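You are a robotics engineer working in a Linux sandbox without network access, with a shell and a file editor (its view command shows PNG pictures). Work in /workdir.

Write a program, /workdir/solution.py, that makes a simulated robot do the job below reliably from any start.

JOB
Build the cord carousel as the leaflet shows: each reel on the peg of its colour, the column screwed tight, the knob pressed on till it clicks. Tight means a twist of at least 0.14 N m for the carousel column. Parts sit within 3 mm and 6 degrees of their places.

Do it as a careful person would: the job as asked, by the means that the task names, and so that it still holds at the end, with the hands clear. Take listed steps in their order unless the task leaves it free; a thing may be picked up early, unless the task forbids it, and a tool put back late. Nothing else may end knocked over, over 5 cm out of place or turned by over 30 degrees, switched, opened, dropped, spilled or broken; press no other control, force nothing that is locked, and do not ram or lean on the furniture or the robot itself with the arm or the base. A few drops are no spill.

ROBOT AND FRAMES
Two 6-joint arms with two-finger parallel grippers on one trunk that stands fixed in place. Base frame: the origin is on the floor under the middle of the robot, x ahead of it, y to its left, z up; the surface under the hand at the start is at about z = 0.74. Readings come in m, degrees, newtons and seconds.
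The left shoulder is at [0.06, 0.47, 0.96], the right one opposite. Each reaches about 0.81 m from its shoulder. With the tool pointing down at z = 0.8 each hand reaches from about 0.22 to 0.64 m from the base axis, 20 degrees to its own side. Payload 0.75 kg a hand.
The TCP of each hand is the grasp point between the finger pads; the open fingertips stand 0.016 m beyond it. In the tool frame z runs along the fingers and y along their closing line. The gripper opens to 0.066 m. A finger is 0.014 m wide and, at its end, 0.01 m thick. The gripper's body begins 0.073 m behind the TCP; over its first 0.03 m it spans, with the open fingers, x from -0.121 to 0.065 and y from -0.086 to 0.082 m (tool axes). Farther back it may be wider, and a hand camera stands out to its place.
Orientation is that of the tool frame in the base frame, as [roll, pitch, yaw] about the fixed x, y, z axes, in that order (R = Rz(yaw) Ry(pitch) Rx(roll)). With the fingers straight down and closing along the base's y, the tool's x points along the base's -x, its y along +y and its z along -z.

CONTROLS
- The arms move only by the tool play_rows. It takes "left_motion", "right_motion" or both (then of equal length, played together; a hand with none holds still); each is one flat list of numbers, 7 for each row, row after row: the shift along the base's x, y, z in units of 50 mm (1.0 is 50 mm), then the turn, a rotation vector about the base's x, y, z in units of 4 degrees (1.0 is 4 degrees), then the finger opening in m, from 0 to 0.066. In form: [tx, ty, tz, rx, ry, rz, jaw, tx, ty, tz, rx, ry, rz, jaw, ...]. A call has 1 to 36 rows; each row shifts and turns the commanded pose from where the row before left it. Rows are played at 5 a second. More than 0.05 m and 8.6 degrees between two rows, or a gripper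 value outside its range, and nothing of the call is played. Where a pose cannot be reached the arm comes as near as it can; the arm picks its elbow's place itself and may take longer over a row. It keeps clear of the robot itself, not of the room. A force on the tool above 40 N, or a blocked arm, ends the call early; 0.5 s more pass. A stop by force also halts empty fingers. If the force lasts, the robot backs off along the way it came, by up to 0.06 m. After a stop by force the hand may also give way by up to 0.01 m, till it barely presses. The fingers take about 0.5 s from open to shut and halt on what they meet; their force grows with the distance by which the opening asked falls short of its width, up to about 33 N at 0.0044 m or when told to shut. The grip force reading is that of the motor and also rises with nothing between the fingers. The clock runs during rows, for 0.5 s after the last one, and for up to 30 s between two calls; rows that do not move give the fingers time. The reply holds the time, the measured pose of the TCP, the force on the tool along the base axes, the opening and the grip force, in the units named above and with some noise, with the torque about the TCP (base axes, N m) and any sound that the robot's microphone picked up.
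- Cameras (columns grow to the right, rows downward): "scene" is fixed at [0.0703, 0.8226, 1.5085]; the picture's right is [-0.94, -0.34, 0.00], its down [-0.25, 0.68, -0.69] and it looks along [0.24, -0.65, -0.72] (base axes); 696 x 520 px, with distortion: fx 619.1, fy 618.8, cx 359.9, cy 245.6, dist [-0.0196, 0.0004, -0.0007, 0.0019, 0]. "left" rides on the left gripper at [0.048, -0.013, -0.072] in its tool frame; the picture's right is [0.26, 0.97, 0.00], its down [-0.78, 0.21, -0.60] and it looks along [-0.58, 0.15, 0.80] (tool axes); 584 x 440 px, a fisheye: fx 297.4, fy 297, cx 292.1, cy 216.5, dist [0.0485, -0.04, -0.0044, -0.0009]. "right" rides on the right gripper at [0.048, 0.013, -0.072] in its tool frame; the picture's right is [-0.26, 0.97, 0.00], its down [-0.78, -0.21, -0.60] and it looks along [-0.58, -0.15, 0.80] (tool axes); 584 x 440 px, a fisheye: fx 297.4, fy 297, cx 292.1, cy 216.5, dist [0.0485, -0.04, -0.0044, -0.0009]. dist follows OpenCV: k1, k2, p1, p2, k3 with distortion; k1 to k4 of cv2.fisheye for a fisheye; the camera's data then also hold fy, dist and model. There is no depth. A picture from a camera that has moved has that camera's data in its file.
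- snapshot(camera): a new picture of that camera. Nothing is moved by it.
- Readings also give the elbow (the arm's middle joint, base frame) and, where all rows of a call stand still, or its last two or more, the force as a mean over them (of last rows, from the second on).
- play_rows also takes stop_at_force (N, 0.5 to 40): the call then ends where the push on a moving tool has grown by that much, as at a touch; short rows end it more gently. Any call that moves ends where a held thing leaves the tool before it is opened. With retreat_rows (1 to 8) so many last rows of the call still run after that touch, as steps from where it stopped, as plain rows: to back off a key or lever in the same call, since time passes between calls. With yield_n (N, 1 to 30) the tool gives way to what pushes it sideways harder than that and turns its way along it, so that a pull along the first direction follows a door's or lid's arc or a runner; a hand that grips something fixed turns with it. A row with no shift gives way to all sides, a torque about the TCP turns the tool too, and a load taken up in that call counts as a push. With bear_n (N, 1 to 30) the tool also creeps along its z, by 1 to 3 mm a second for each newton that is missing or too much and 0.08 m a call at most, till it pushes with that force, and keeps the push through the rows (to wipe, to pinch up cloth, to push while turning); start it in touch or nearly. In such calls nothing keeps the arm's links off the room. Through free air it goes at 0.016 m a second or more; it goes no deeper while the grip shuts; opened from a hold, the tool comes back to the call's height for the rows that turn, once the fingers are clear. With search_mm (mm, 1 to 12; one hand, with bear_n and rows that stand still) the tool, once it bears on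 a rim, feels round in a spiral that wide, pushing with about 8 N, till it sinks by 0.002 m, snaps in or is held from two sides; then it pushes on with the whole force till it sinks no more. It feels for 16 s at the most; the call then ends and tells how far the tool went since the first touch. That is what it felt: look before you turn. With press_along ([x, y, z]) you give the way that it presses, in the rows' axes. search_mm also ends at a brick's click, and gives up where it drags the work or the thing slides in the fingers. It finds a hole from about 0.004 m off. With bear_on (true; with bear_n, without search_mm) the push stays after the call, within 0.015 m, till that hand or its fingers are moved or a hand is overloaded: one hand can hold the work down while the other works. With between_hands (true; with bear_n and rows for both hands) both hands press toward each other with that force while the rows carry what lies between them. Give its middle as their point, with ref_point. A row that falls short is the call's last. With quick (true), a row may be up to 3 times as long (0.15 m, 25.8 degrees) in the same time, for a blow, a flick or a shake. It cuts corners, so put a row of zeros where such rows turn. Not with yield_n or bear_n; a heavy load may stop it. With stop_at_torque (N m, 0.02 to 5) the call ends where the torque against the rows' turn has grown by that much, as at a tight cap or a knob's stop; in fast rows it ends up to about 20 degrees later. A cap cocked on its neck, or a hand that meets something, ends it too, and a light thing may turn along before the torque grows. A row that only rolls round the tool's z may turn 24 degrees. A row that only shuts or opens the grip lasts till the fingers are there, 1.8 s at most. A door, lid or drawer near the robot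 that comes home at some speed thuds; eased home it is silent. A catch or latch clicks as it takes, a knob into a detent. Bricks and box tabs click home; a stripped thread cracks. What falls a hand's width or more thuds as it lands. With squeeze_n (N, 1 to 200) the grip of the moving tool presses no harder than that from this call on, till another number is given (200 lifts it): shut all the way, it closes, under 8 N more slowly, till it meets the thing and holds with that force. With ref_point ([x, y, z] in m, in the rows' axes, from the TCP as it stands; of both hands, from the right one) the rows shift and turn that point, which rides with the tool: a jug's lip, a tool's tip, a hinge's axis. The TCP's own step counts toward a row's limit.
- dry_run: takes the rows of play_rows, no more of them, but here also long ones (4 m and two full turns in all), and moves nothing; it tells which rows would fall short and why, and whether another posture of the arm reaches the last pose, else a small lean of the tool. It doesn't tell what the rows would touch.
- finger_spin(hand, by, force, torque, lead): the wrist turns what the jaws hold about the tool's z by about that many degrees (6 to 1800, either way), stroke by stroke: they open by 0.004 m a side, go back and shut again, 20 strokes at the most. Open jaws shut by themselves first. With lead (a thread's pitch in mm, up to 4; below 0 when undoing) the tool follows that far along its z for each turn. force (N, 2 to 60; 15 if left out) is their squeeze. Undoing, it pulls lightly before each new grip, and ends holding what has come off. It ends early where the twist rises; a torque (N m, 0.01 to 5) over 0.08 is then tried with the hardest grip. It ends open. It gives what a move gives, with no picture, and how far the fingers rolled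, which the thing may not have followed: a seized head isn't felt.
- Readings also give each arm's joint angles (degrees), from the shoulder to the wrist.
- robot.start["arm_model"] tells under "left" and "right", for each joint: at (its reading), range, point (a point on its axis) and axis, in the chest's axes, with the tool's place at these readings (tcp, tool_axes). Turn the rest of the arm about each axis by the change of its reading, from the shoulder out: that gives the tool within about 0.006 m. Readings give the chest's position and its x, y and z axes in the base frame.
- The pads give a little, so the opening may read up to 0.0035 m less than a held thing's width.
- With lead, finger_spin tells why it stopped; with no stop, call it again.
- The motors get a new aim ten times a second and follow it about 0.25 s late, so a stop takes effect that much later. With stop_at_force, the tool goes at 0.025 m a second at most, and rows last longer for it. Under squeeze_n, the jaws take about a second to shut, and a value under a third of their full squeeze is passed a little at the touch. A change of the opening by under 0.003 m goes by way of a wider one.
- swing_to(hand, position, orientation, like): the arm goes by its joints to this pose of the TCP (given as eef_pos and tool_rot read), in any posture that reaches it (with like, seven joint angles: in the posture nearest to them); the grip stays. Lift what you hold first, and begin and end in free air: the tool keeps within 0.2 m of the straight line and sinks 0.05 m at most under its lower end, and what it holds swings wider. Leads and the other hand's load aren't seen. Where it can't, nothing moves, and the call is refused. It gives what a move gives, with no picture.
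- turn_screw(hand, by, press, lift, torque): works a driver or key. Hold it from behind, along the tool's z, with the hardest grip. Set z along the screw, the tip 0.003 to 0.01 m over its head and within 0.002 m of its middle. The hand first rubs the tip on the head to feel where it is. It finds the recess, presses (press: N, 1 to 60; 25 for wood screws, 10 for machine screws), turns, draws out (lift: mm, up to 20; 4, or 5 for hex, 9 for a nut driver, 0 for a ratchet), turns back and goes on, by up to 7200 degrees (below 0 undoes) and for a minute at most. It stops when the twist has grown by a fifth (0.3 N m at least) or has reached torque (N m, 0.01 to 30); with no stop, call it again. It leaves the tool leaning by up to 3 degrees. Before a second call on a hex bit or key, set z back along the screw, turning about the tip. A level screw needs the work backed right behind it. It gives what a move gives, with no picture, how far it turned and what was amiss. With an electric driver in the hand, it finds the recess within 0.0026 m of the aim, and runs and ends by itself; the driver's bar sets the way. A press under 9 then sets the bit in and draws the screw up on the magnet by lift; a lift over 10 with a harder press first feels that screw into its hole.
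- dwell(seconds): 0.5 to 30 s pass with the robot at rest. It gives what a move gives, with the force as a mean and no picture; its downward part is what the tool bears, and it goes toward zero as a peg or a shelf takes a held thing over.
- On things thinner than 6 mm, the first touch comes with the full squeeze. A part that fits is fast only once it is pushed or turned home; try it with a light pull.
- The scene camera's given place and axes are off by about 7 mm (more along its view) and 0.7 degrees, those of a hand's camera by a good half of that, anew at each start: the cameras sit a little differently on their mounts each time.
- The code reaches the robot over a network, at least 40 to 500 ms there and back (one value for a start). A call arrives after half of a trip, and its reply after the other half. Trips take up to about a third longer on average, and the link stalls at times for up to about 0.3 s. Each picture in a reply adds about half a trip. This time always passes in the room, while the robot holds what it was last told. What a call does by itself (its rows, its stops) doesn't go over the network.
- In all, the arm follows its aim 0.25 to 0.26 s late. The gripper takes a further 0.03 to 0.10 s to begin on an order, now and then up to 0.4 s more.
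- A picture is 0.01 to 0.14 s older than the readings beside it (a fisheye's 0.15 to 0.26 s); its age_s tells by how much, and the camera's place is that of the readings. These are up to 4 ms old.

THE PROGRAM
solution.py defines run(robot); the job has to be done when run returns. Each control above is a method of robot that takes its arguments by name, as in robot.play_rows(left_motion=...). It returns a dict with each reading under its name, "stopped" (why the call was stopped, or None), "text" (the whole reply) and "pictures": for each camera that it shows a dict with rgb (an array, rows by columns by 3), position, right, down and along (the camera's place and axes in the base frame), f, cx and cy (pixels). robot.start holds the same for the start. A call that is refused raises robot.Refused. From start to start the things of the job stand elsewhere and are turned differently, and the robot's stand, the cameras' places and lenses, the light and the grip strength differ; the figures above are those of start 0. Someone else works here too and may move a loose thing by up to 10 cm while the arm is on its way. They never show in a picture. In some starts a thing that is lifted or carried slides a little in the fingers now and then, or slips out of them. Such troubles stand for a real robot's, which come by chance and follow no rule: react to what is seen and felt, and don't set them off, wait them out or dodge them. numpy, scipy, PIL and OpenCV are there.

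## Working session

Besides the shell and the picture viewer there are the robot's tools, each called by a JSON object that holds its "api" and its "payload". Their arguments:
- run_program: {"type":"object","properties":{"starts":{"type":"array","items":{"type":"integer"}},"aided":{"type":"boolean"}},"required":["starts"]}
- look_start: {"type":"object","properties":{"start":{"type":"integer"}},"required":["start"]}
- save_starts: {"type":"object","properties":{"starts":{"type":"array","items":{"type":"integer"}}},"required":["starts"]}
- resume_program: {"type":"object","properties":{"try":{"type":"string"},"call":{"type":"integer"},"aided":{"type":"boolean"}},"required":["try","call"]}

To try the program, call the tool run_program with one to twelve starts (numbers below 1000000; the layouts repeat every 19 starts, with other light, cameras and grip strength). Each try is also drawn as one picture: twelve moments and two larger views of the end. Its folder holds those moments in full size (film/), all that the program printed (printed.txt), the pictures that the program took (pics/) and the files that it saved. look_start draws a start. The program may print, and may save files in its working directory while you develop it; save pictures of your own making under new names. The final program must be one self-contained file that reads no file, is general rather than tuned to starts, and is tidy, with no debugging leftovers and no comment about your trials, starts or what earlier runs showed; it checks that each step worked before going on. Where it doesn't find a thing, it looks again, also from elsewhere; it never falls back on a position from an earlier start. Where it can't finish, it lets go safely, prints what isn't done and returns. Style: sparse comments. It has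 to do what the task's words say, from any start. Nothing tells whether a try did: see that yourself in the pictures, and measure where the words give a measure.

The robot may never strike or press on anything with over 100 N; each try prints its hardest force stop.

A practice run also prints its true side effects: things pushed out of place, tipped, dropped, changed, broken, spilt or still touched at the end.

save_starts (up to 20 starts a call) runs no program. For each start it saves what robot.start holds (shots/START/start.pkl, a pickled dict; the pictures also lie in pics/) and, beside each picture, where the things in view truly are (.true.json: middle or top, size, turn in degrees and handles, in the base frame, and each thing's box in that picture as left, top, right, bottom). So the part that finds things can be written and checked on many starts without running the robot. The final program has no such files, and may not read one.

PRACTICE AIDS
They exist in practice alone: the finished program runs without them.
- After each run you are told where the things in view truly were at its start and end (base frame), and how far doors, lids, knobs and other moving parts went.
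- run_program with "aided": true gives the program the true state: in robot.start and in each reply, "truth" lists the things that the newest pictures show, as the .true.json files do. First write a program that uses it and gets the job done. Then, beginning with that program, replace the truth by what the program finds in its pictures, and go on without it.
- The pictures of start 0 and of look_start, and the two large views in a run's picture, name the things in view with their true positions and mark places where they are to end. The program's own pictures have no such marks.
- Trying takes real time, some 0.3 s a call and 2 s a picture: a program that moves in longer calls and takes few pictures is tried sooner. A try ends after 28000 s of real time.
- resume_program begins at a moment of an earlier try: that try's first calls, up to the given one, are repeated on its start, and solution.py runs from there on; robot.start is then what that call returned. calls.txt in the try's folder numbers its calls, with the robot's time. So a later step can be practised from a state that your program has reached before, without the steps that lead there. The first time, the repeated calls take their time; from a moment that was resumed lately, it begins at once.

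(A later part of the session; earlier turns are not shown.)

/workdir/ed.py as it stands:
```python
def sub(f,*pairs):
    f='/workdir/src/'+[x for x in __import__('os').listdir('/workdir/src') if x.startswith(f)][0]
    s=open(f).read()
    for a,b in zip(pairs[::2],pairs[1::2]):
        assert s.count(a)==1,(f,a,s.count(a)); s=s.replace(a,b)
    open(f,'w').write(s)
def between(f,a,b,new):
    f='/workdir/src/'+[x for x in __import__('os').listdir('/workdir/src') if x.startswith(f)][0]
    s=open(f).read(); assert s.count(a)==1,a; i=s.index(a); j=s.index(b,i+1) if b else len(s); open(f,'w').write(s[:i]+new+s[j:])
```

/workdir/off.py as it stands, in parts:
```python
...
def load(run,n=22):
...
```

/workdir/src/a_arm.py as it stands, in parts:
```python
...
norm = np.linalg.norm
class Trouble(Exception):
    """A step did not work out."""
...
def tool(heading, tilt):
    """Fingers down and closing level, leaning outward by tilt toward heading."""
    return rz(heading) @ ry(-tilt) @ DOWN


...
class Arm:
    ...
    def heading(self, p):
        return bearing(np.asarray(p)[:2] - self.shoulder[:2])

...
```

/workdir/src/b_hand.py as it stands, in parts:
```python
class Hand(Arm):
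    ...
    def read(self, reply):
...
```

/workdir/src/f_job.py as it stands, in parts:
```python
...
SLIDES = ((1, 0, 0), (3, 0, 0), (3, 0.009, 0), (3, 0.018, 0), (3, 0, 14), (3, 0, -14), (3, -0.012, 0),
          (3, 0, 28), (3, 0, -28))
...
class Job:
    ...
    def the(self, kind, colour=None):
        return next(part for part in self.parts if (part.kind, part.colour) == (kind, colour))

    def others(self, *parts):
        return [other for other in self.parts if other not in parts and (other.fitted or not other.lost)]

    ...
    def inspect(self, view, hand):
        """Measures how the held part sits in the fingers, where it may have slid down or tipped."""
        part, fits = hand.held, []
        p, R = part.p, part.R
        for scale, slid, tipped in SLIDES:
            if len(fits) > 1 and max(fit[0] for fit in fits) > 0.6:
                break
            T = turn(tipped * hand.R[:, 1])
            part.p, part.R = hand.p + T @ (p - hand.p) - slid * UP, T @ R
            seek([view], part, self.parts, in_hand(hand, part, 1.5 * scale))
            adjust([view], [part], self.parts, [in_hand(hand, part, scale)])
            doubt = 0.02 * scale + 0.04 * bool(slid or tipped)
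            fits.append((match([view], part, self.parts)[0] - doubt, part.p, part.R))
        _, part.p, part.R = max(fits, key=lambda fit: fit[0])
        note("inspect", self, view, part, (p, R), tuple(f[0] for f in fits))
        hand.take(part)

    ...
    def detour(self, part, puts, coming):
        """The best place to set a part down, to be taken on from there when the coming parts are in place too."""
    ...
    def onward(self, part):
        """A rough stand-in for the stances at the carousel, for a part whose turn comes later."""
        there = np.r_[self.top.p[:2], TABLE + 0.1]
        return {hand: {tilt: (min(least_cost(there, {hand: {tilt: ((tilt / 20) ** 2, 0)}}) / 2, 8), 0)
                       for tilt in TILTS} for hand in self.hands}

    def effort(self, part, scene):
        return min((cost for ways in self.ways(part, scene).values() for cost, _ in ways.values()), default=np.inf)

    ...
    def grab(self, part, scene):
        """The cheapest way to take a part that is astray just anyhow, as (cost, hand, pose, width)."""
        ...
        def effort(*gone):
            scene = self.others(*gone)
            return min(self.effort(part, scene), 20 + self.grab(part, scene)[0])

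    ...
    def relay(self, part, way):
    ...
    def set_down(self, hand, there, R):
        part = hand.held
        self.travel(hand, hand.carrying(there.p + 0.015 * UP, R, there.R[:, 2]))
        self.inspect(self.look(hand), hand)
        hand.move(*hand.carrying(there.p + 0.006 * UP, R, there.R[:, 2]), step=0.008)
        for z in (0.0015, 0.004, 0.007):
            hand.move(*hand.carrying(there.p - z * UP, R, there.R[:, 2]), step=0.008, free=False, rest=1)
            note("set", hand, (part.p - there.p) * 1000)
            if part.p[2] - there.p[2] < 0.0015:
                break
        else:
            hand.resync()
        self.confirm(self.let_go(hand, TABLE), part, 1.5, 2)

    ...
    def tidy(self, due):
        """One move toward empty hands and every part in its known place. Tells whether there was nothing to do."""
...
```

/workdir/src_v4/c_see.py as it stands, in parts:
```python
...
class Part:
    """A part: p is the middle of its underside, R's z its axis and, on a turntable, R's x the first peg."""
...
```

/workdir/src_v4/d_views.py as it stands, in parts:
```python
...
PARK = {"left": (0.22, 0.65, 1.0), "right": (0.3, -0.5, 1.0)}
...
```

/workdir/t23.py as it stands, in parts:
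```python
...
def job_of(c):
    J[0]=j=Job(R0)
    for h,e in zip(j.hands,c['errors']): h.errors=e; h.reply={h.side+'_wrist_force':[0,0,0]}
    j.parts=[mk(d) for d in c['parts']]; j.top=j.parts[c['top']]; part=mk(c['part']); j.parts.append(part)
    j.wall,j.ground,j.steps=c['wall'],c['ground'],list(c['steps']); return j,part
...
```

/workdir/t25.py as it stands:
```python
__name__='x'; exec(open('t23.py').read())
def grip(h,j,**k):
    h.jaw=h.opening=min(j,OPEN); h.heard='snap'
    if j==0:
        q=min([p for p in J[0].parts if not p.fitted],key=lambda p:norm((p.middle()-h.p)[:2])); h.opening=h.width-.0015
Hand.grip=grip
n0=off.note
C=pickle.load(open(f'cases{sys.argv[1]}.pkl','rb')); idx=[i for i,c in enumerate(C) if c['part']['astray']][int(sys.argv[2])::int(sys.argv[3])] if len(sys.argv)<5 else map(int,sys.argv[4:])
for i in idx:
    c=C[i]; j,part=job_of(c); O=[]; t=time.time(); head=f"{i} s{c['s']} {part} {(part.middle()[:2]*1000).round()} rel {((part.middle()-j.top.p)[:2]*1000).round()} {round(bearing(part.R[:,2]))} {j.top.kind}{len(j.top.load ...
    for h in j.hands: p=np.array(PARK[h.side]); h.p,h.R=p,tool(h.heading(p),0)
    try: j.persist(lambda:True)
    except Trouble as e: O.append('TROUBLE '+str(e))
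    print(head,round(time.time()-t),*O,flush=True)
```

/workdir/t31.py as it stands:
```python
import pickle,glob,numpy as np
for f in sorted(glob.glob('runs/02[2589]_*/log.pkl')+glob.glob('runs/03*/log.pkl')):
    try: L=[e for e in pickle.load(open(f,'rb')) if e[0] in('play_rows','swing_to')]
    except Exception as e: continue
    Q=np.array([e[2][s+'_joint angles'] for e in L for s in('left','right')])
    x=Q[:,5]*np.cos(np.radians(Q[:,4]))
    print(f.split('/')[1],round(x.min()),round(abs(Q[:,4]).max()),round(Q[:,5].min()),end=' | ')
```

```bash
cd /workdir; sed -n 1,330p src/c_see.py
```

```text
# ---------------------------------------------------------------- parts

# Turned profiles as (radius, height) in mm. A third number of 1 marks a corner that shows only
# as an outline, 2 one that does not show.
PROFILES = {
    "foot": [(77.4, 1), (77.4, 12.7), (20, 21.5, 2), (6, 22, 2), (6, 54), (3.9, 56, 2), (3.9, 68.4), (3, 69.3, 1),
             (0, 69.3, 2)],
    "ring": [(18, 0), (18, 10), (6.6, 10)],
    "large": [(96, 0), (96, 8), (14, 8), (14, 24), (6.2, 24)],
    "small": [(90, 0), (90, 8), (14, 8), (14, 24), (6.2, 24)],
    "peg": [(15, 8), (15, 29.6, 1), (13.3, 33.9, 1), (0, 33.9, 2)],
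    "reel": [(16.2, 0.2), (24, 1), (23.9, 44.5, 2), (24.5, 44.6), (24.5, 46, 1), (16.2, 46)],
    "column": [(4.2, 0), (14, 0), (14, 43.5, 2), (18, 50, 1), (18, 56), (6, 56), (6, 92, 1), (4.6, 93.5), (0, 93.5, 2)],
    "knob": [(6.2, 0), (12.6, 0), (12.6, 9.5, 2), (16.6, 17.7, 1), (16.6, 35, 1), (13, 41, 1), (0, 42, 2)],
}
SHAPE = {kind: np.array([c[:2] for c in profile]) / 1000 for kind, profile in PROFILES.items()}
CORNER = {kind: np.array([(*c, 0)[2] for c in profile]) for kind, profile in PROFILES.items()}
PEG_CIRCLE, PLATE = 0.063, 0.008
TIERS = {"large": ("red", "orange", "yellow", "pink", "white"), "small": ("green", "teal", "blue", "purple", "black")}
# Finger sections along the tool's z: z, x from, x to, y from and y to beyond half the opening.
FINGER = np.array([(16, -2, 4, 0, 2), (0, -7, 8, 1, 8), (-20, -15, 12, 3, 17), (-32, -20, 15, 4.5, 22),
                   (-40, -23, 18, 5, 23), (-48, -26, 25, 6, 24), (-58, -30, 25, 7, 25),
                   (-73, -36, 12, 8.5, 27)]) / 1000


class Part:
    """A part: p is the middle of its underside, R's z its axis and, on a turntable, R's x the first peg."""

    def __init__(self, kind, p, R=None, colour=None):
        self.kind, self.colour = kind, colour
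        self.p = np.array(p, float)
        self.R = np.eye(3) if R is None else R
        self.radius, self.height = SHAPE[kind].max(0)
        self.pegs, self.loaded, self.axial = [], set(), []
        self.fitted = self.lost = self.astray = False

    def __str__(self):
        return {"reel": f"{self.colour} reel", "large": "large turntable", "small": "small turntable"}.get(
            self.kind, self.kind)

    def peg(self, k):
        return self.p + self.R @ rz(72 * k) @ [PEG_CIRCLE, 0, 0]

    def pieces(self):
        """The part itself, what is fitted along its axis, and its pegs or the reels on them."""
        return ([(self.kind, self.p)] + [(kind, np.r_[self.p[:2], z]) for kind, z in self.axial]
                + [("reel", self.peg(k) + PLATE * self.R[:, 2]) if k in self.loaded else ("peg", self.peg(k))
                   for k in range(5 * (self.kind in TIERS))])

    def lean(self):
        return np.degrees(np.arccos(np.clip(self.R[2, 2], -1, 1)))

    def middle(self):
        return self.p + self.R[:, 2] * self.height / 2

    def flip(self):
        self.p, self.R = self.p + self.R[:, 2] * self.height, self.R @ rx(180)

    def placed(self, p, R=None):
        """A copy of the part that stands upright at a place, or is astray there in the pose given."""
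        twin = copy(self)
        twin.p, twin.astray = np.array(p, float), R is not None
        twin.R = R if twin.astray else swing(self.R[:, 2], UP) @ self.R
        return twin


def contour(kind, eyes, step):
    """For eyes (n x 3) in a turned piece's frame: points and tangents of its corners and outlines, and which show."""
    shape, (x, y, high) = SHAPE[kind], eyes.T[..., None]
    far, toward = np.hypot(x, y) + 1e-9, np.arctan2(y, x)
    side = np.diff(shape, axis=0)
    normal = np.c_[side[:, 1], -side[:, 0]] / norm(side, axis=1)[:, None]
    rows = []
    for k, (r, z) in enumerate(shape):
        if CORNER[kind][k] < 2:
            a = np.linspace(0, 2 * np.pi, int(np.clip(2 * np.pi * r / step, 10, 140)), endpoint=False)
            faces = sum(n[0] * (far * np.cos(a - toward) - r) + n[1] * (high - z) > 0
                        for n in normal[max(k - 1, 0):k + 1])
            rows.append(np.broadcast_arrays(r, z, a, 0, 0, 1, faces == 1 if CORNER[kind][k] else faces > 0))
    for (r, z), (dr, dz), n in zip(shape, side, normal):
        count = round(dz / step)
        if n[0] > 0.2 and count:
            t, grazing = (np.arange(count) + 0.5) / count, (r - n[1] / n[0] * (high - z)) / far
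            for a in toward + np.multiply.outer([-1, 1], np.arccos(np.clip(grazing, -1, 1))):
                rows.append(np.broadcast_arrays(r + t * dr, z + t * dz, a, -n[1], n[0], 0, abs(grazing) < 1))
    r, z, a, out, up, around, shows = np.concatenate(rows, axis=2)
    c, s = np.cos(a), np.sin(a)
    return np.stack([r * c, r * s, z], -1), np.stack([out * c - around * s, out * s + around * c, up], -1), shows > 0


def shaded(points, eye, kind):
    """Which points a turned piece hides from the eye, all in the piece's own frame."""
    hidden, ray, skin = np.zeros(len(points), bool), eye - points, 4e-4
    rise = np.where(abs(ray[:, 2]) < 1e-9, 1e-9, ray[:, 2])
    for (r0, z0), (r1, z1) in zip(SHAPE[kind], SHAPE[kind][1:]):
        if z1 - z0 < 2.2 * skin:
            continue
        ends = (np.array([[z0 + skin], [z1 - skin]]) - points[:, 2]) / rise
        first, last = np.maximum(ends.min(0), 0), np.minimum(ends.max(0), 1)
        slope = (r1 - r0) / (z1 - z0)
        r, dr = r0 - skin + slope * (points[:, 2] - z0), slope * rise
        a = (ray[:, :2] ** 2).sum(1) - dr**2
        b = (points[:, :2] * ray[:, :2]).sum(1) - r * dr
        c = (points[:, :2] ** 2).sum(1) - r**2
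        t = np.array([first, last, np.clip(-b / np.where(abs(a) < 1e-12, 1e-12, a), first, np.maximum(first, last))])
        hidden |= (last > first) & ((a * t * t + 2 * b * t + c).min(0) < 0)
    return hidden


# ---------------------------------------------------------------- pictures

def edge_field(image, blur, floor):
    """Twice the angle of each edge as a complex number, of length near 1 on any clear edge."""
    image = cv2.GaussianBlur(image, (0, 0), blur)
    gx, gy = cv2.Sobel(image, -1, 1, 0, scale=1 / 8), cv2.Sobel(image, -1, 0, 1, scale=1 / 8)
    xx, yy, xy = (cv2.transform(square, np.ones((1, 3))) for square in (gx * gx, gy * gy, gx * gy))
    return ((xx - yy + 2j * xy) / (xx + yy + floor)).astype(np.complex64)


class View:
    """A picture of a hand's fisheye camera."""

    def __init__(self, hand, picture):
        self.hand, self.opening = hand, hand.opening
        self.image = picture["rgb"].astype(np.float32)
        self.f, self.c = np.array([picture["f"], picture["fy"]]), np.array([picture["cx"], picture["cy"]])
        self.k = np.array(picture["dist"])
        R = camera_axes(picture) @ hand.mount[1].T
        self.q = hand.inverse(picture["position"] - R @ hand.mount[0], R)
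        self.fix = np.zeros(6)
        self.fields = {}
        self.place()
        self.mask()

    def place(self):
        p, R = self.hand.camera(self.q)
        self.p, self.R = p + self.fix[:3] / 1000, turn(self.fix[3:]) @ R

    def mask(self):
        """Marks the pixels clear of the fingers and of the lens's rim."""
        p, R = self.hand.lens()
        clear = np.zeros(self.image.shape[:2], np.uint8)
        cv2.circle(clear, self.c.astype(int).tolist(), 303, 1, -1)
        for side in (-1, 1):
            rims = [self.pixels((np.array([(x, side * (self.opening / 2 + y), z) for x in np.linspace(x0, x1, 4)
                                           for y in (y0, y1)]) - p) @ R) for z, x0, x1, y0, y1 in FINGER]
            for a, b in zip(rims, rims[1:]):
                cv2.fillConvexPoly(clear, cv2.convexHull(np.vstack([a, b]).astype(np.int32)), 0)
        disc = cv2.getStructuringElement(cv2.MORPH_ELLIPSE, (11, 11))
        self.clear = cv2.erode(clear, disc, borderType=cv2.BORDER_CONSTANT, borderValue=0) > 0
        self.fields = {}

    def pixels(self, X):
        off = np.hypot(X[..., 0], X[..., 1]) + 1e-12
        t = np.arctan2(off, X[..., 2])
        t2, k = np.minimum(t, 1.2) ** 2, self.k
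        bent = t * (1 + t2 * (k[0] + t2 * (k[1] + t2 * (k[2] + t2 * k[3]))))
        return X[..., :2] * (bent / off)[..., None] * self.f + self.c

    def project(self, points):
        return self.pixels((points - self.p) @ self.R)

    def at(self, layer, uv):
        return layer[np.clip(uv[..., 1] + 0.5, 0, len(layer) - 1).astype(int),
                     np.clip(uv[..., 0] + 0.5, 0, layer.shape[1] - 1).astype(int)]

    def field(self, blur):
        if blur not in self.fields:
            self.fields[blur] = edge_field(self.image, blur, 40 / blur) * self.clear
        return self.fields[blur]

    def sees(self, points, parts):
        """Which points are in the clear of the picture and not behind a part."""
        seen = self.at(self.clear, self.project(points))
        rays = (points - self.p) / norm(points - self.p, axis=1)[:, None]
        for part in parts:
            for kind, p in part.pieces():
                r, h = SHAPE[kind].max(0)
                middle = p + part.R[:, 2] * h / 2 - self.p
                near = seen & (middle @ middle - (rays @ middle) ** 2 < r * r + h * h / 4)
                if near.any():
                    seen[near] = ~shaded((points[near] - p) @ part.R, (self.p - p) @ part.R, kind)
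        return seen

    def outline(self, parts, scene, spacing=4):
        """The parts' edges that should show: points, pixels, normals and the index of the part."""
        rows = [np.zeros((0, 7))]
        for index, part in enumerate(parts):
            for kind, p in part.pieces():
                if norm(p - self.p) < 0.6:
                    points, along, shows = contour(kind, [self.p - p] @ part.R, spacing * norm(p - self.p) / self.f[0])
                    points, along = p + points[shows] @ part.R.T, along[shows] @ part.R.T
                    rows.append(np.c_[points, along, np.full(len(points), index)])
        rows = np.vstack(rows)
        rows = rows[self.sees(rows[:, :3], scene)]
        uv = self.project(rows[:, :3])
        along = self.project(rows[:, :3] + 1e-4 * rows[:, 3:6]) - uv
        return rows[:, :3], uv, along[:, ::-1] * [1, -1] / norm(along, axis=1)[:, None], rows[:, 6].astype(int)

    def edges(self, uv, normals, reach):
        """How far along each normal the likeliest edge lies, and its contrast."""
        steps = np.arange(-reach - 1.5, reach + 1.6, 0.5)
        line = uv[:, None] + steps[:, None] * normals[:, None]
        across = (normals[:, ::-1] * [-1, 1])[:, None]
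        profile = sum(cv2.remap(self.image, (line + k * across).astype(np.float32), None, cv2.INTER_CUBIC,
                                borderMode=cv2.BORDER_REPLICATE) for k in (-1.2, 0, 1.2))
        slope = norm(profile[:, 4:] + profile[:, 3:-1] - profile[:, 1:-3] - profile[:, :-4], axis=2) / 9
        a, b, c, steps = slope[:, :-2], slope[:, 1:-1], slope[:, 2:], steps[3:-3]
        merit = ((b >= a) & (b >= c)) * np.sqrt(b) * np.exp(-0.5 * (steps / reach) ** 2)
        best = np.arange(len(uv)), merit.argmax(1)
        a, b, c = a[best], b[best], c[best]
        between = np.clip(0.5 * (a - c) / np.minimum(a - 2 * b + c, -1e-6), -0.5, 0.5)
        return steps[best[1]] + 0.5 * between, b * (merit[best] > 0)


def camera_axes(picture):
    u, _, vt = np.linalg.svd(np.array([picture["right"], picture["down"], picture["along"]]).T)
    return u @ vt


def match(views, part, scene):
    """How well the pictures show a part's edges (about 0 for clutter, 1 at best), and on how many points."""
    scores = [np.zeros(0)]
    for view in views:
        _, uv, n, _ = view.outline([part], scene)
        scores.append((view.at(view.field(1.0), uv) * (n[:, 0] - 1j * n[:, 1]) ** 2).real)
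    scores = np.concatenate(scores)
    return scores.sum() / (len(scores) + 10), len(scores)


def seek(views, part, scene, spread):
    """Moves a part to where its edges match best. Spread: mm along and degrees about three axes (6 x n)."""
    lines = [(view, *view.outline([part], scene, 7)) for view in views]
    rng, best = np.random.default_rng(0), np.zeros((1, spread.shape[1]))
    for scale, blur, count in ((1, 2.0, 1200), (0.3, 2.0, 400), (0.15, 1.0, 300), (0.07, 1.0, 200)):
        size = count, best.shape[1]
        tries = np.vstack([best, np.resize(best, size) + scale * rng.normal(size=size)])
        x = tries @ spread.T
        turns = Rotation.from_rotvec(x[:, 3:], degrees=True).as_matrix()
        merit = -0.3 * (tries**2).sum(1)
        for view, points, _, n, _ in lines:
            uv = view.project((points - part.p) @ turns.transpose(0, 2, 1) + part.p + x[:, None, :3] / 1000)
            merit = merit + (view.at(view.field(blur), uv) @ (n[:, 0] - 1j * n[:, 1]) ** 2).real
        best = tries[np.argsort(-merit)[:16]]
    x = spread @ best[0]
    part.p, part.R = part.p + x[:3] / 1000, turn(x[3:]) @ part.R


ARM_SPREAD = np.array([1.5, 1.5, 2, 4, 3, 3] + [7] * 3 + [0.4] * 3 + [3] * 3 + [0.4] * 3)
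VIEW_SPREAD = np.array([0.25] * 3 + [0.06] * 3)


def adjust(views, parts, scene, spreads, hands=(), reaches=(3, 2, 1.5)):
    """Least squares on edges: moves the parts within their spreads and, if hands are given, calibrates them."""
    starts = np.cumsum([0] + [s.shape[1] for s in spreads] + [18] * len(hands) + [6] * len(views) * bool(hands))
    blocks = [slice(a, b) for a, b in zip(starts, starts[1:])]
    x = np.zeros(starts[-1])
    for hand, block in zip(hands, blocks[len(parts):]):
        x[block] = hand.errors / ARM_SPREAD
    for reach in reaches:
        H, b = np.eye(len(x)), -x
        for v, view in enumerate(views):
            points, uv, n, index = view.outline(parts, scene)
            if not len(points):
                continue
            offset, contrast = view.edges(uv, n, reach)
            shift = np.stack([((view.project(points + 1e-5 * e) - uv) * n).sum(1) * 100 for e in np.eye(3)], 1)

            def slopes(centre, rows=slice(None)):
                return np.c_[shift[rows], np.radians(np.cross(points[rows] - centre, shift[rows]) * 1000)]

            J = np.zeros((len(uv), len(x)))
            for i in np.unique(index):
                J[index == i, blocks[i]] = slopes(parts[i].p, index == i) @ spreads[i]
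            if hands:
                hand = view.hand
                p, R = hand.camera(view.q)
                moved = [hand.camera(view.q, hand.errors + 1e-3 * e) for e in np.diag(ARM_SPREAD)]
                chain = np.array([[*(a - p) * 1000, *turn_of(A @ R.T)] for a, A in moved]).T * 1000
                J[:, blocks[len(parts) + hands.index(hand)]] = -slopes(view.p) @ chain
                J[:, blocks[len(parts) + len(hands) + v]] = -slopes(view.p) * VIEW_SPREAD
            weight = np.clip((contrast - 4) / 20, 0, 1) / (1 + (4 * offset / reach) ** 2)
            H, b = H + J.T @ (J * weight[:, None]), b + J.T @ (weight * offset)
        step = np.linalg.solve(H, b)
        x = x + step
        for part, spread, block in zip(parts, spreads, blocks):
            d = spread @ step[block]
            part.p, part.R = part.p + d[:3] / 1000, turn(d[3:]) @ part.R
        for hand, block in zip(hands, blocks[len(parts):]):
            hand.errors = x[block] * ARM_SPREAD
        for view, block in zip(views, blocks[len(parts) + len(hands):]):
            view.fix = x[block] * VIEW_SPREAD
            view.place()


def sliding(part, mm, degrees=0):
    """The spread of a part that stands level, or of one that is astray in any pose."""
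    if part.astray:
        turns = part.R @ np.diag([1, 1, part.kind in TIERS]) * np.degrees(mm / 1000 / max(part.radius, 0.03))
        shifts = np.radians(np.cross(turns.T, part.p - part.middle())).T * 1000
        return np.block([[mm * np.eye(3), shifts], [np.zeros((3, 3)), turns]])
    return np.diag([mm, mm, 0, 0, 0, degrees])[:, [0, 1, 5][:2 + (part.kind in TIERS and degrees > 0)]]


# ---------------------------------------------------------------- search

CELL = 0.0015
GRID = np.stack(np.meshgrid(0.12 + CELL * np.arange(464), -0.52 + CELL * np.arange(832), indexing="ij"), -1)
BLOCKS = cv2.resize(GRID, None, fx=1 / 8, fy=1 / 8, interpolation=cv2.INTER_AREA)
# The height of a part's plainest circles, and their radii.
CIRCLES = {"foot": (0.0127, 0.0774), "large": (0.008, 0.096), "small": (0.008, 0.09), "reel": (0.046, 0.0245, 0.0162),
           "ring": (0.01, 0.018, 0.0066), "column": (0.055, 0.018), "knob": (0.033, 0.0168)}


def circle_votes(view, kind, level=TABLE):
    """For each cell of the table: how well a part's circles show there, and what share of them is in view."""
    height, *radii = CIRCLES[kind]
    n, out = int(radii[0] / CELL) + 3, np.zeros((2, *GRID.shape[:2]), np.float32)
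    points = np.dstack([BLOCKS, np.full(BLOCKS.shape[:2], level + height)])
    uv = view.project(points).astype(np.float32)
    steep = ((view.p[2] - points[..., 2]) / norm(points - view.p, axis=2) > 0.45) & view.at(view.clear, uv)
    if not steep.any():
        return out
    rows, cols = (slice(max(k.min() - 1 - n // 16, 0), k.max() + 2 + n // 16) for k in np.nonzero(steep))
    uv = cv2.resize(uv[rows, cols], None, fx=8, fy=8)
    seen = cv2.remap(view.clear.astype(np.float32), uv, None, cv2.INTER_NEAREST)
    seen *= cv2.resize(cv2.dilate(steep[rows, cols].astype(np.float32), None), None, fx=8, fy=8)
    field = edge_field(cv2.remap(view.image, uv, None, cv2.INTER_LINEAR), 1.0, 40) * seen
```

```bash
cd /workdir; export OMP_NUM_THREADS=1; python - <<'EOF'
from ed import *
sub('f','''        part, fits = hand.held, []
        p, R = part.p, part.R
        for scale, slid, tipped in SLIDES:
            if len(fits) > 1 and''','''        part = hand.held
        p, R = part.p, part.R
        fits = [(0.15, p, R)]
        for scale, slid, tipped in SLIDES:
            if len(fits) > 2 and''')
EOF
cat > t32.py <<'EOF'
exec(open('t25.py').read().split("n0=off.note")[0])
C=pickle.load(open(f'cases{sys.argv[1]}.pkl','rb'))
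for i in map(int,sys.argv[2:]):
    c=C[i]; j,part=job_of(c); O=[]
    for h in j.hands: p=np.array(PARK[h.side]); h.p,h.R=p,tool(h.heading(p),0)
    print(part,part.p,part.R[:,2],j.wall,j.top.p,[(str(q),(q.p[:2]*1000).round()) for q in j.parts if not q.fitted])
    for name,sc in (('all',j.others()),('fitted',[q for q in j.parts if q.fitted or q is part])):
        print(name,j.effort(part,sc),j.grab(part,sc)[::3])
    for k in range(2):
        try: j.tidy(None)
        except Trouble as e: print(e); break
        print(O,[(str(q),(q.p[:2]*1000).round()) for q in j.parts if q.kind=='small'],j.effort(part,j.others()),j.grab(part,j.others())[::3],j.effort(part,j.others(j.the('small'))),j.grab(part,j.others(j.the('small')))[::3])
EOF
python t32.py 1 214; python t32.py 0 55; sed -n 330,600p src/c_see.py | grep -n "^def "
```

```text
column [0.56 0.09 0.75] [-0.08 -0.99  0.09] 0.7 [0.41 0.1  0.77] [('small turntable', array([ 585., -127.])), ('green reel', array([287., -12.])), ('teal reel', array([401., 361.])), ('blue reel', array([ 413., -168.])), ('purple reel', array([309., 370.])), ('black reel', array([ 311., -170.])), ('knob', array([641.,  88.])), ('column', array([561.,  91.]))]
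all inf (inf, None)
fitted 6.785399610577999 (inf, None)
['[sma 7 r16]'] [('small turntable', array([ 570., -124.]))] inf (inf, None) 6.785399610577999 (inf, None)
['[sma 7 r16]', '[sma 6 r16]'] [('small turntable', array([ 552., -142.]))] inf (inf, None) 6.785399610577999 (inf, None)
column [0.63 0.17 0.75] [-0.76  0.65  0.09] 0.6355999999999999 [0.39 0.12 0.77] [('small turntable', array([ 486., -126.])), ('green reel', array([264., -16.])), ('teal reel', array([410., 541.])), ('blue reel', array([264., 434.])), ('purple reel', array([261., 327.])), ('black reel', array([341., -77.])), ('knob', array([594.,  96.])), ('column', array([633., 166.]))]
all inf (inf, None)
fitted inf (inf, None)
there is no way to move the column
11:def peaks(score, count, least, apart):
20:def flanged(view, centre):
29:def rough_calibration(views, hands):
80:def tint(views, kind, p, R, scene):
97:def unlike(seen, name):
101:def name_colours(tints, names):
106:def grade(views, part, scene):
115:def best_views(views, part, count):
121:def proposals(views, model, scene, count):
138:def likeness(view, part):
183:def beneath(points, scene):
192:def hunt(views, part, scene, cells, near, reach, count=50000):
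224:def spin(views, part, scene, loyalty=0.0):
238:def read_scene(views, hands):
```

```bash
cd /workdir; export OMP_NUM_THREADS=1; python - <<'EOF'
from ed import *
between('f','''        def effort(*gone):''','''        raise Trouble(f"there is no way to move the {part}")''','''        def effort(gone, *moved):
            scene = self.others(*gone) + list(moved)
            return min(self.effort(part, scene), 20 + self.grab(part, scene)[0])

        near = sorted((other for other in self.others(part) if not other.fitted), key=lambda o: norm(o.p - part.p))[:5]
        zone, now = Part("large", part.p), effort([])
        zone.fitted = True
        for group in [*combinations(near, 1), *combinations(near, 2), near]:
            for zone.radius in (0.1, 0.2) if group and effort(group) < now else ():
                way = self.detour(group[0], self.onward(group[0]), coming + [zone])
                if way and effort(group, way[1]) < now:
                    return self.relay(group[0], way)
''')
EOF
python t25.py 1 0 0 214; sleep 420; cut -c1-140 m1.txt | tail -n +24; cut -c1-140 m2.txt
```

```text
214 s5 column [558.  44.] rel [148. -56.] -94 large5 93 [sma 11 r16 B1] [blu 2 r0] [sma 7 r16] [col 18 r-42]
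196 s4 orange reel [384. 317.] rel [ 22. 283.] 41 large1 24 <lay l w49 0/5> [ora 13 l52]
204 s4 pink reel [ 447. -308.] rel [  85. -342.] 105 large3 24 [pin 12 r-42]
209 s4 pink reel [ 475. -371.] rel [ 113. -405.] -34 large3 15 [pin 13 r52]
216 s4 column [327. 305.] rel [-35. 271.] 90 large5 3 [col 10 l-42]
222 s4 column [339. 201.] rel [-23. 167.] 164 large5 33 <lay l w32 -40/7> [col 12 l-42]
232 s4 green reel [235. 186.] rel [-127.  152.] -121 small0 18 [gre 16 l52]
241 s4 blue reel [ 422. -236.] rel [  60. -270.] 130 small2 43 [blu 12 r-42]
248 s4 purple reel [323. 182.] rel [-39. 148.] 141 small3 37 <lay l w49 0/4> [pur 12 l52]
254 s4 black reel [204. -16.] rel [-158.  -50.] 121 small4 5 TROUBLE there is no way to move the black reel
261 s4 knob [586.  95.] rel [224.  61.] 70 small5 28 <lay l w45 0/5> [kno 14 l52]
275 s6 red reel [ 332. -114.] rel [ -78. -164.] 67 large0 14 <lay r w49 0/5> [red 13 r52]
284 s6 yellow reel [324. 348.] rel [-86. 298.] 42 large2 2 [yel 15 l-42]
289 s6 pink reel [ 403. -141.] rel [  -7. -191.] -66 large3 8 [pin 13 r-42]
293 s6 pink reel [ 300. -310.] rel [-110. -360.] -129 large3 21 <lay r w49 0/5> [pin 13 r52]
303 s6 column [316. 277.] rel [-94. 227.] 51 large5 11 <lay l w32 0/5> [col 13 l52]
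309 s6 column [258. 254.] rel [-152.  204.] -148 large5 20 <lay l w32 -40/8> [col 12 l-42]
315 s6 green reel [339. 207.] rel [-71. 157.] 108 small0 31 <lay l w49 -40/8> [gre 13 l52]
328 s6 blue reel [ 231. -146.] rel [-179. -196.] 6 small2 30 [blu 12 r47]
337 s6 purple reel [383. 242.] rel [-27. 192.] 155 small3 8 [pur 16 l52]
342 s6 black reel [ 359. -336.] rel [ -51. -386.] 21 small4 26 [bla 12 r47]
348 s6 knob [502. 184.] rel [ 92. 134.] -176 small5 26 <lay l w33 -40/8> [kno 14 l-42]
362 s8 orange reel [274. 173.] rel [-86. 121.] 162 foot0 13 [ora 14 l52]
370 s8 red reel [ 246. -148.] rel [-114. -200.] -65 large0 18 [red 17 r52]
377 s8 orange reel [427. 215.] rel [ 67. 163.] 177 large1 6 [ora 12 l52]
389 s8 pink reel [ 268. -152.] rel [ -92. -204.] 64 large3 19 <lay r w49 0/6> [pin 16 r52]
394 s8 white reel [406. 250.] rel [ 46. 198.] -169 large4 11 [whi 12 l47]
400 s8 column [620.   9.] rel [260. -43.] 121 large5 17 [kno 5 l23] [col 10 l-42]
407 s8 green reel [ 296. -100.] rel [ -64. -152.] 166 small0 35 <lay r w49 0/5> [gre 15 r52]
411 s8 teal reel [405. 312.] rel [ 45. 260.] -70 small1 10 [tea 12 l47]
416 s8 blue reel [ 402. -141.] rel [  42. -193.] 100 small2 8 [blu 13 r-42]
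421 s8 purple reel [234. 256.] rel [-126.  204.] -5 small3 15 [pur 13 l47]
428 s8 black reel [ 385. -285.] rel [  25. -337.] -153 small4 32 [bla 13 r47]
433 s8 knob [514.  57.] rel [154.   5.] -69 small5 2 TROUBLE there is no way to move the knob
8 s1 red reel [ 289. -186.] rel [-135. -268.] 64 large0 44 <lay r w49 0/6> [red 19 r52]
12 s1 orange reel [342. 198.] rel [-82. 116.] -149 large1 28 <lay l w49 0/6> [ora 14 l52]
17 s1 orange reel [330. 229.] rel [-94. 147.] 178 large1 26 <lay l w49 -40/8> [ora 14 l-42]
24 s1 pink reel [ 399. -252.] rel [ -25. -334.] 149 large3 38 [pin 16 r-34]
29 s1 pink reel [ 457. -287.] rel [  33. -369.] -138 large3 47 <lay r w49 -40/8> [pin 21 r-42]
37 s1 white reel [387. 283.] rel [-37. 201.] -70 large4 4 [whi 17 l-42]
41 s1 white reel [369. 318.] rel [-55. 236.] 137 large4 7 [whi 11 l47]
49 s1 green reel [ 429. -101.] rel [   5. -183.] 61 small0 56 <lay r w49 0/5> [gre 18 r52]
55 s1 teal reel [471. 475.] rel [ 47. 393.] 1 small1 9 [tea 12 l52]
61 s1 blue reel [348. -62.] rel [ -76. -144.] -145 small2 34 <lay r w49 -40/8> [blu 15 r-42]
68 s1 purple reel [319. 233.] rel [-105.  151.] 13 small3 11 [pur 16 l47]
73 s1 black reel [ 300. -188.] rel [-124. -270.] -72 small4 25 [bla 12 r52]
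80 s1 black reel [ 301. -109.] rel [-123. -191.] -49 small4 13 [bla 13 r-42]
89 s1 knob [590. 162.] rel [166.  80.] -31 small5 16 <lay l w33 0/6> [kno 14 l52]
103 s3 orange reel [245. 253.] rel [-178.   58.] 61 large1 18 <lay l w49 0/7> [ora 16 l52]
113 s3 yellow reel [322. 482.] rel [-101.  287.] -21 large2 11 <lay l w49 0/6> [yel 14 l52]
122 s3 white reel [451. 436.] rel [ 28. 241.] -62 large4 2 [whi 12 l-42]
128 s3 column [495. 347.] rel [ 72. 152.] -116 large5 22 <lay l w32 -40/8> [col 12 l-42]
132 s3 green reel [299.  83.] rel [-124. -112.] 31 small0 58 <lay l w49 -40/8> [gre 12 l47]
138 s3 teal reel [386. 511.] rel [-37. 316.] -76 small1 29 [tea 12 l-42]
145 s3 blue reel [ 402. -200.] rel [ -21. -395.] -91 small2 28 [blu 12 r47]
152 s3 blue reel [279.  56.] rel [-144. -139.] 120 small2 41 <lay l w49 -40/7> [blu 12 l-42]
156 s3 purple reel [272. 364.] rel [-151.  169.] 148 small3 81 <lay l w49 -40/8> [pur 13 l52]
162 s3 black reel [362. -65.] rel [ -61. -260.] 66 small4 14 <lay r w49 0/5> [bla 12 r52]
168 s3 knob [630. 191.] rel [207.  -4.] -143 small5 70 <lay l w45 0/6> [kno 14 l52]
180 s5 red reel [355. -20.] rel [ -55. -120.] -161 large0 56 <lay r w49 40/5> [red 15 r52]
189 s5 orange reel [301. 173.] rel [-109.   73.] -160 large1 26 <lay l w49 0/5> [ora 13 l52]
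195 s5 yellow reel [267. 479.] rel [-143.  379.] -143 large2 10 [yel 11 l47]
200 s5 pink reel [ 480. -291.] rel [  70. -391.] -159 large3 28 <lay r w49 -40/7> [pin 15 r-42]
208 s5 white reel [414. 249.] rel [  4. 149.] -97 large4 10 [whi 17 l52]
214 s5 column [558.  44.] rel [148. -56.] -94 large5 177 [sma 7 r16] [sma 6 r16] [sma 6 r8] [sma 5 r8] [sma 6 r8] [sma 5 r8] [sma 6 r8] [sma
224 s5 green reel [300.  34.] rel [-110.  -66.] 88 small0 33 <lay r w49 0/4> [gre 12 r52]
230 s5 teal reel [366. 254.] rel [-44. 154.] 176 small1 31 <lay l w49 0/5> [tea 13 l52]
240 s5 blue reel [281. -36.] rel [-129. -136.] -20 small2 28 <lay r w49 0/5> [blu 13 r52]
248 s5 purple reel [318. 274.] rel [-92. 174.] 20 small3 11 [pur 12 l47]
253 s5 black reel [ 266. -126.] rel [-144. -226.] -25 small4 12 [bla 12 r47]
258 s5 knob [667. 122.] rel [257.  22.] 77 small5 1 TROUBLE there is no way to move the knob
273 s7 red reel [289.  60.] rel [-120.  -98.] 47 large0 21 <lay l w49 0/6> [red 14 l52]
```

```bash
cd /workdir; pkill -f t25.py; cat src/*.py dev.py x13.py > solution.py
```

```text
(no output)
```

{"api": "run_program", "payload": {"starts": [6,1,9,14]}}

```text
start 6: the program ran to its end; ended at 155 s after 63 calls; force stops 0; side effects: none; picture: runs/035_start6/film.png
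truly, at the start (base frame, m): carousel foot middle [0.41, 0.05, 0.775], turned -90.0 degrees; thrust ring middle [0.636, 0.139, 0.745], turned 32.0 degrees; large turntable middle [0.569, 0.371, 0.757], turned -174.0 degrees; satin cord reel middle [0.391, -0.111, 0.763], turned -145.0 degrees; satin cord reel middle [0.403, 0.221, 0.763], turned -127.0 degrees; satin cord reel middle [0.289, 0.342, 0.763], turned 19.0 degrees; satin cord reel middle [0.379, -0.264, 0.763], turned 39.0 degrees; satin cord reel middle [0.263, 0.01, 0.763], turned -153.0 degrees; small turntable middle [0.571, -0.193, 0.757], turned -51.0 degrees; satin cord reel middle [0.312, 0.185, 0.763], turned 28.0 degrees; satin cord reel middle [0.402, 0.379, 0.763], turned -19.0 degrees; satin cord reel middle [0.262, -0.258, 0.763], turned 51.0 degrees; satin cord reel middle [0.303, 0.439, 0.763], turned -59.0 degrees; satin cord reel middle [0.37, -0.363, 0.763], turned 95.0 degrees; carousel column middle [0.547, 0.041, 0.787], turned -153.0 degrees; carousel knob middle [0.491, 0.202, 0.761], turned -138.0 degrees
truly, at the end (base frame, m): carousel foot middle [0.41, 0.05, 0.775], turned -90.0 degrees; thrust ring middle [0.636, 0.139, 0.745], turned 32.0 degrees; large turntable middle [0.569, 0.371, 0.757], turned -174.0 degrees; satin cord reel middle [0.391, -0.111, 0.763], turned -145.0 degrees; satin cord reel middle [0.403, 0.221, 0.763], turned -127.0 degrees; satin cord reel middle [0.379, -0.264, 0.763], turned 39.0 degrees; satin cord reel middle [0.263, 0.01, 0.763], turned -153.0 degrees; small turntable middle [0.571, -0.193, 0.757], turned -51.0 degrees; satin cord reel middle [0.312, 0.185, 0.763], turned 28.0 degrees; satin cord reel middle [0.402, 0.379, 0.763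], turned -19.0 degrees; satin cord reel middle [0.262, -0.258, 0.763], turned 51.0 degrees; satin cord reel middle [0.303, 0.439, 0.763], turned -59.0 degrees; satin cord reel middle [0.37, -0.363, 0.763], turned 95.0 degrees; carousel column middle [0.55, 0.042, 0.787], turned -153.0 degrees; carousel knob middle [0.491, 0.202, 0.761], turned -138.0 degrees
TROUBLE there is no room to put the column down

start 1: the program ran to its end; ended at 506 s after 208 calls; force stops 0; side effects: none; picture: runs/035_start1/film.png
truly, at the start (base frame, m): carousel foot middle [0.424, 0.082, 0.775], turned -89.0 degrees; thrust ring middle [0.297, 0.001, 0.745], turned 82.0 degrees; large turntable middle [0.545, 0.31, 0.757], turned -70.0 degrees; satin cord reel middle [0.273, -0.202, 0.763], turned 155.0 degrees; satin cord reel middle [0.326, 0.234, 0.763], turned -39.0 degrees; satin cord reel middle [0.327, 0.443, 0.763], turned -60.0 degrees; satin cord reel middle [0.427, -0.286, 0.763], turned -40.0 degrees; satin cord reel middle [0.395, 0.32, 0.763], turned 70.0 degrees; small turntable middle [0.573, -0.182, 0.757], turned -94.0 degrees; satin cord reel middle [0.408, -0.183, 0.763], turned 172.0 degrees; satin cord reel middle [0.439, 0.485, 0.763], turned -18.0 degrees; satin cord reel middle [0.34, -0.09, 0.763], turned 140.0 degrees; satin cord reel middle [0.304, 0.358, 0.763], turned 30.0 degrees; satin cord reel middle [0.314, -0.301, 0.763], turned -61.0 degrees; carousel column middle [0.615, -0.012, 0.787], turned -134.0 degrees; carousel knob middle [0.633, 0.145, 0.761], turned 4.0 degrees
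truly, at the end (base frame, m): carousel foot middle [0.424, 0.082, 0.775], turned -89.0 degrees; thrust ring middle [0.297, 0.001, 0.745], turned 82.0 degrees; large turntable middle [0.545, 0.31, 0.757], turned -70.0 degrees; satin cord reel middle [0.273, -0.202, 0.763], turned 155.0 degrees; satin cord reel middle [0.326, 0.234, 0.763], turned -39.0 degrees; satin cord reel middle [0.327, 0.443, 0.763], turned -60.0 degrees; satin cord reel middle [0.427, -0.286, 0.763], turned -40.0 degrees; satin cord reel middle [0.395, 0.32, 0.763], turned 70.0 degrees; small turntable middle [0.573, -0.182, 0.757], turned -94.0 degrees; satin cord reel middle [0.408, -0.183, 0.763], turned 172.0 degrees; satin cord reel middle [0.45, 0.453, 0.763], turned 60.0 degrees; satin cord reel middle [0.34, -0.09, 0.763], turned 140.0 degrees; satin cord reel middle [0.304, 0.358, 0.763], turned 30.0 degrees; satin cord reel middle [0.314, -0.301, 0.763], turned -61.0 degrees; carousel column middle [0.286, -0.076, 0.787], turned 116.0 degrees; carousel knob middle [0.339, -0.231, 0.761], turned -46.0 degrees
done

start 9: the program ran to its end; ended at 459 s after 192 calls; force stops 0; side effects: none; picture: runs/035_start9/film.png
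truly, at the start (base frame, m): carousel foot middle [0.46, 0.05, 0.775], turned -90.0 degrees; thrust ring middle [0.331, 0.041, 0.745], turned -164.0 degrees; large turntable middle [0.627, 0.254, 0.757], turned 8.0 degrees; satin cord reel middle [0.431, -0.375, 0.763], turned -92.0 degrees; satin cord reel middle [0.322, 0.238, 0.763], turned -41.0 degrees; satin cord reel middle [0.408, 0.321, 0.763], turned -156.0 degrees; satin cord reel middle [0.358, -0.177, 0.763], turned 148.0 degrees; satin cord reel middle [0.45, 0.216, 0.763], turned 71.0 degrees; small turntable middle [0.619, -0.294, 0.757], turned -151.0 degrees; satin cord reel middle [0.358, -0.094, 0.763], turned -32.0 degrees; satin cord reel middle [0.519, 0.458, 0.763], turned 99.0 degrees; satin cord reel middle [0.451, -0.101, 0.763], turned -29.0 degrees; satin cord reel middle [0.387, 0.415, 0.763], turned -51.0 degrees; satin cord reel middle [0.36, -0.294, 0.763], turned -67.0 degrees; carousel column middle [0.59, -0.059, 0.787], turned 94.0 degrees; carousel knob middle [0.616, 0.062, 0.761], turned 128.0 degrees
truly, at the end (base frame, m): carousel foot middle [0.46, 0.05, 0.775], turned -90.0 degrees; thrust ring middle [0.331, 0.041, 0.745], turned -164.0 degrees; large turntable middle [0.627, 0.254, 0.757], turned 8.0 degrees; satin cord reel middle [0.431, -0.375, 0.763], turned -92.0 degrees; satin cord reel middle [0.322, 0.238, 0.763], turned -41.0 degrees; satin cord reel middle [0.408, 0.321, 0.763], turned -156.0 degrees; satin cord reel middle [0.358, -0.177, 0.763], turned 148.0 degrees; satin cord reel middle [0.45, 0.216, 0.763], turned 71.0 degrees; small turntable middle [0.619, -0.294, 0.757], turned -151.0 degrees; satin cord reel middle [0.358, -0.094, 0.763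], turned -32.0 degrees; satin cord reel middle [0.495, 0.419, 0.763], turned 71.0 degrees; satin cord reel middle [0.451, -0.101, 0.763], turned -29.0 degrees; satin cord reel middle [0.387, 0.415, 0.763], turned -51.0 degrees; satin cord reel middle [0.36, -0.294, 0.763], turned -67.0 degrees; carousel column middle [0.332, 0.15, 0.787], turned 141.0 degrees; carousel knob middle [0.585, 0.405, 0.761], turned -124.0 degrees
done

start 14: the program ran to its end; ended at 696 s after 243 calls; force stops 0; side effects: none; picture: runs/035_start14/film.png
truly, at the start (base frame, m): carousel foot middle [0.46, 0.15, 0.775], turned -90.0 degrees; thrust ring middle [0.451, 0.427, 0.745], turned 49.0 degrees; large turntable middle [0.65, 0.421, 0.757], turned 91.0 degrees; satin cord reel middle [0.339, 0.069, 0.763], turned -178.0 degrees; satin cord reel middle [0.356, 0.316, 0.763], turned 79.0 degrees; satin cord reel middle [0.387, 0.516, 0.763], turned -171.0 degrees; satin cord reel middle [0.465, -0.256, 0.763], turned 155.0 degrees; satin cord reel middle [0.454, 0.321, 0.763], turned -171.0 degrees; small turntable middle [0.612, -0.069, 0.757], turned 95.0 degrees; satin cord reel middle [0.35, -0.056, 0.763], turned -171.0 degrees; satin cord reel middle [0.471, 0.565, 0.763], turned -119.0 degrees; satin cord reel middle [0.462, -0.06, 0.763], turned 88.0 degrees; satin cord reel middle [0.364, 0.403, 0.763], turned -170.0 degrees; satin cord reel middle [0.452, -0.172, 0.763], turned 145.0 degrees; carousel column middle [0.6, 0.152, 0.787], turned -141.0 degrees; carousel knob middle [0.572, 0.245, 0.761], turned -6.0 degrees
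truly, at the end (base frame, m): carousel foot middle [0.46, 0.15, 0.775], turned -90.0 degrees; thrust ring middle [0.451, 0.427, 0.745], turned 49.0 degrees; large turntable middle [0.739, 0.452, 0.757], turned 91.0 degrees; satin cord reel middle [0.339, 0.069, 0.763], turned -178.0 degrees; satin cord reel middle [0.356, 0.316, 0.763], turned 79.0 degrees; satin cord reel middle [0.387, 0.516, 0.763], turned -171.0 degrees; satin cord reel middle [0.465, -0.256, 0.763], turned 155.0 degrees; satin cord reel middle [0.453, 0.321, 0.763], turned -171.0 degrees; small turntable middle [0.612, -0.069, 0.757], turned 95.0 degrees; satin cord reel middle [0.35, -0.056, 0.763], turned -171.0 degrees; satin cord reel middle [0.481, 0.562, 0.763], turned -22.0 degrees; satin cord reel middle [0.462, -0.06, 0.763], turned 88.0 degrees; satin cord reel middle [0.364, 0.403, 0.763], turned -170.0 degrees; satin cord reel middle [0.452, -0.172, 0.763], turned 145.0 degrees; carousel column middle [0.536, 0.47, 0.787], turned -22.0 degrees; carousel knob middle [0.558, 0.287, 0.761], turned 157.0 degrees
done
```

```bash
cd /workdir; for s in 6 1 9 14; do echo == $s; grep -E "setback|relay|lay|drop|!|found|hunt|close" runs/035_start$s/notes.txt | cut -c1-150; done; python t31.py; grep inspect runs/035_*/notes.txt | awk '{print}' | python -c "
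import sys,re
for l in sys.stdin:
    m=re.search(r'\(([^)]*)\)\s*$',l); v=[float(x) for x in m.group(1).split(',')][1:]
    if max(v)<0.45: print(l[:170].rstrip())
"
```

```text
== 6
59 142 ! play_rows stopped in row 1 (left hand): the force on the tool changed by as much as was asked; the commanded pose now lies on the row's line,
== 1
58 141 lay column left [257.5 149.8 757. ] 0/5
65 158 drop column 1 0 0.8 left 0.03
72 170 lay column left [258.3 132.3 757. ] 0/6
79 181 drop column 1 1 inf None None
79 181 relay column 11.0 [264. -88. 740.] [] right -42
96 224 setback the column is not where it should be
102 236 found p40 column [18.1 10.8 -0. ] [0. 0. 0.] 0.0 False
111 258 lay knob left [390.6 247.7 755.6] 0/4
121 275 drop knob 1 0 1.6 left 0.05
129 288 lay knob left [271.7  92.3 755.6] 0/6
139 311 drop knob 0 1 inf None None
139 311 relay knob 17.8 [ 336. -232.  740.] [] right -42
167 403 lay teal reel left [574.8 167.2 763.5] -140/7
177 424 drop teal reel 0 1 inf None None
177 424 drop teal reel 1 0 1.0 left 0.05
184 437 lay teal reel left [457.  453.  763.5] 0/4
192 465 relay teal reel 12.0 [444. 452. 740.] [] left 52
== 9
57 138 lay column right [ 385.9 -274.1  757. ] 0/6
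64 151 drop column 1 0 0.2 right 0.03
71 164 lay column right [ 443.5 -310.9  757. ] 40/5
78 179 drop column 1 1 inf None None
78 179 relay column 10.7 [336. 146. 740.] [] right 47
103 232 lay knob left [459.5 384.4 755.6] 0/4
113 252 drop knob 1 0 1.6 left 0.05
120 264 lay knob left [478.8 335.5 755.6] 40/5
130 289 drop knob 0 1 inf None None
130 289 relay knob 13.5 [588. 398. 740.] [] left 52
152 334 lay teal reel left [549.2 380.7 763.5] -40/8
162 358 setback the teal reel is not where it should be
168 373 hunt 0.65 [527.3 390.4 763.7] 88.8
174 405 close 0.62 [527.1 390.9 763.6] 92.77
174 405 found p63 teal reel [-5.9 -7.6 23.2] [0. 0. 0.] 88.76 True
174 405 relay teal reel 13.3 [498. 416. 740.] [] left -42
== 14
57 153 lay column left [568.6 519.4 757. ] -40/7
65 182 setback the column is not where it should be
71 196 hunt 0.69 [530.2 496.6 757.1] 84.75
77 235 close 0.68 [529.8 496.7 758.4] 84.67
77 235 found p33 column [-4.3  7.6 13.9] [0. 0. 0.] 84.59 True
77 235 relay column 11.0 [498. 488. 740.] [] left -42
79 261 setback something near the column has been moved
85 277 found p37 large turntable [87.7 31.5 -0. ] [0. 0. 0.] 0.0 False
85 277 relay column 11.3 [534. 470. 740.] [] left -42
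107 324 lay knob left [589.4 316.  755.6] -140/7
115 344 drop knob 1 0 0.5 left 0.05
122 358 lay knob left [459.5 384.4 755.6] 0/4
131 390 setback the knob is not where it should be
137 406 hunt 0.76 [487.  393.4 757.1] 90.83
143 436 close 0.69 [487.5 393.4 755.3] 55.8
143 436 found p58 knob [ 8.4 13.6  4.3] [0. 0. 0.] 58.57 True
143 436 relay knob 5.4 [534. 362. 740.] [] left 23
146 464 ! play_rows None left hand out of reach, approached as far as the arm can: row 8 (row 8: joint 2 at its end (1 is at the shoulder); short by 0
147 466 setback the left arm was held up: out of reach
147 466 relay knob 8.4 [552. 290. 740.] [] left 36
150 474 ! play_rows None left hand out of reach, approached as far as the arm can: row 5 (row 5: joint 2 at its end (1 is at the shoulder); short by 0
151 476 setback the left arm was held up: out of reach
151 476 relay knob 10.2 [552. 290. 740.] [] left 47
173 524 lay teal reel left [589.1 511.2 763.5] -40/8
183 548 drop teal reel 0 1 inf None None
183 548 drop teal reel 1 0 0.5 left 0.05
190 562 lay teal reel left [475.3 538.3 763.5] 0/6
205 606 lay teal reel left [475.5 384.6 763.5] 0/6
221 636 lay teal reel left [475.3 538.3 763.5] 0/6
228 650 relay teal reel 15.8 [480. 560. 740.] [] left 52
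029_start165 9 68 22 | 032_start206 16 42 20 | 033_start1 29 38 30 | 033_start12 21 43 28 | 033_start15 6 75 22 | 033_start6 22 40 28 | 034_start12 -19 146 16 | 034_start15 -23 150 18 | 034_start6 -33 175 -70 | 035_start1 12 71 15 | 035_start14 13 77 36 | 035_start6 31 41 38 | 035_start9 11 76 27 | runs/035_start1/notes.txt:89 208 inspect p35 column [-9.7 -0.3 -3. ] [0.1 1.6 0.1] (0.15, 0.14, -0.11, 0.1, 0.04, 0.1, 0.1, 0.2, 0.18, 0.12)
runs/035_start1/notes.txt:91 216 inspect p36 column [23.9 -2.6 18.9] [ 1.9 11.3  1.3] (0.15, 0.07, 0.01, -0.02, -0.02, 0.28, 0.04, 0.17, 0.14, 0.08)
```

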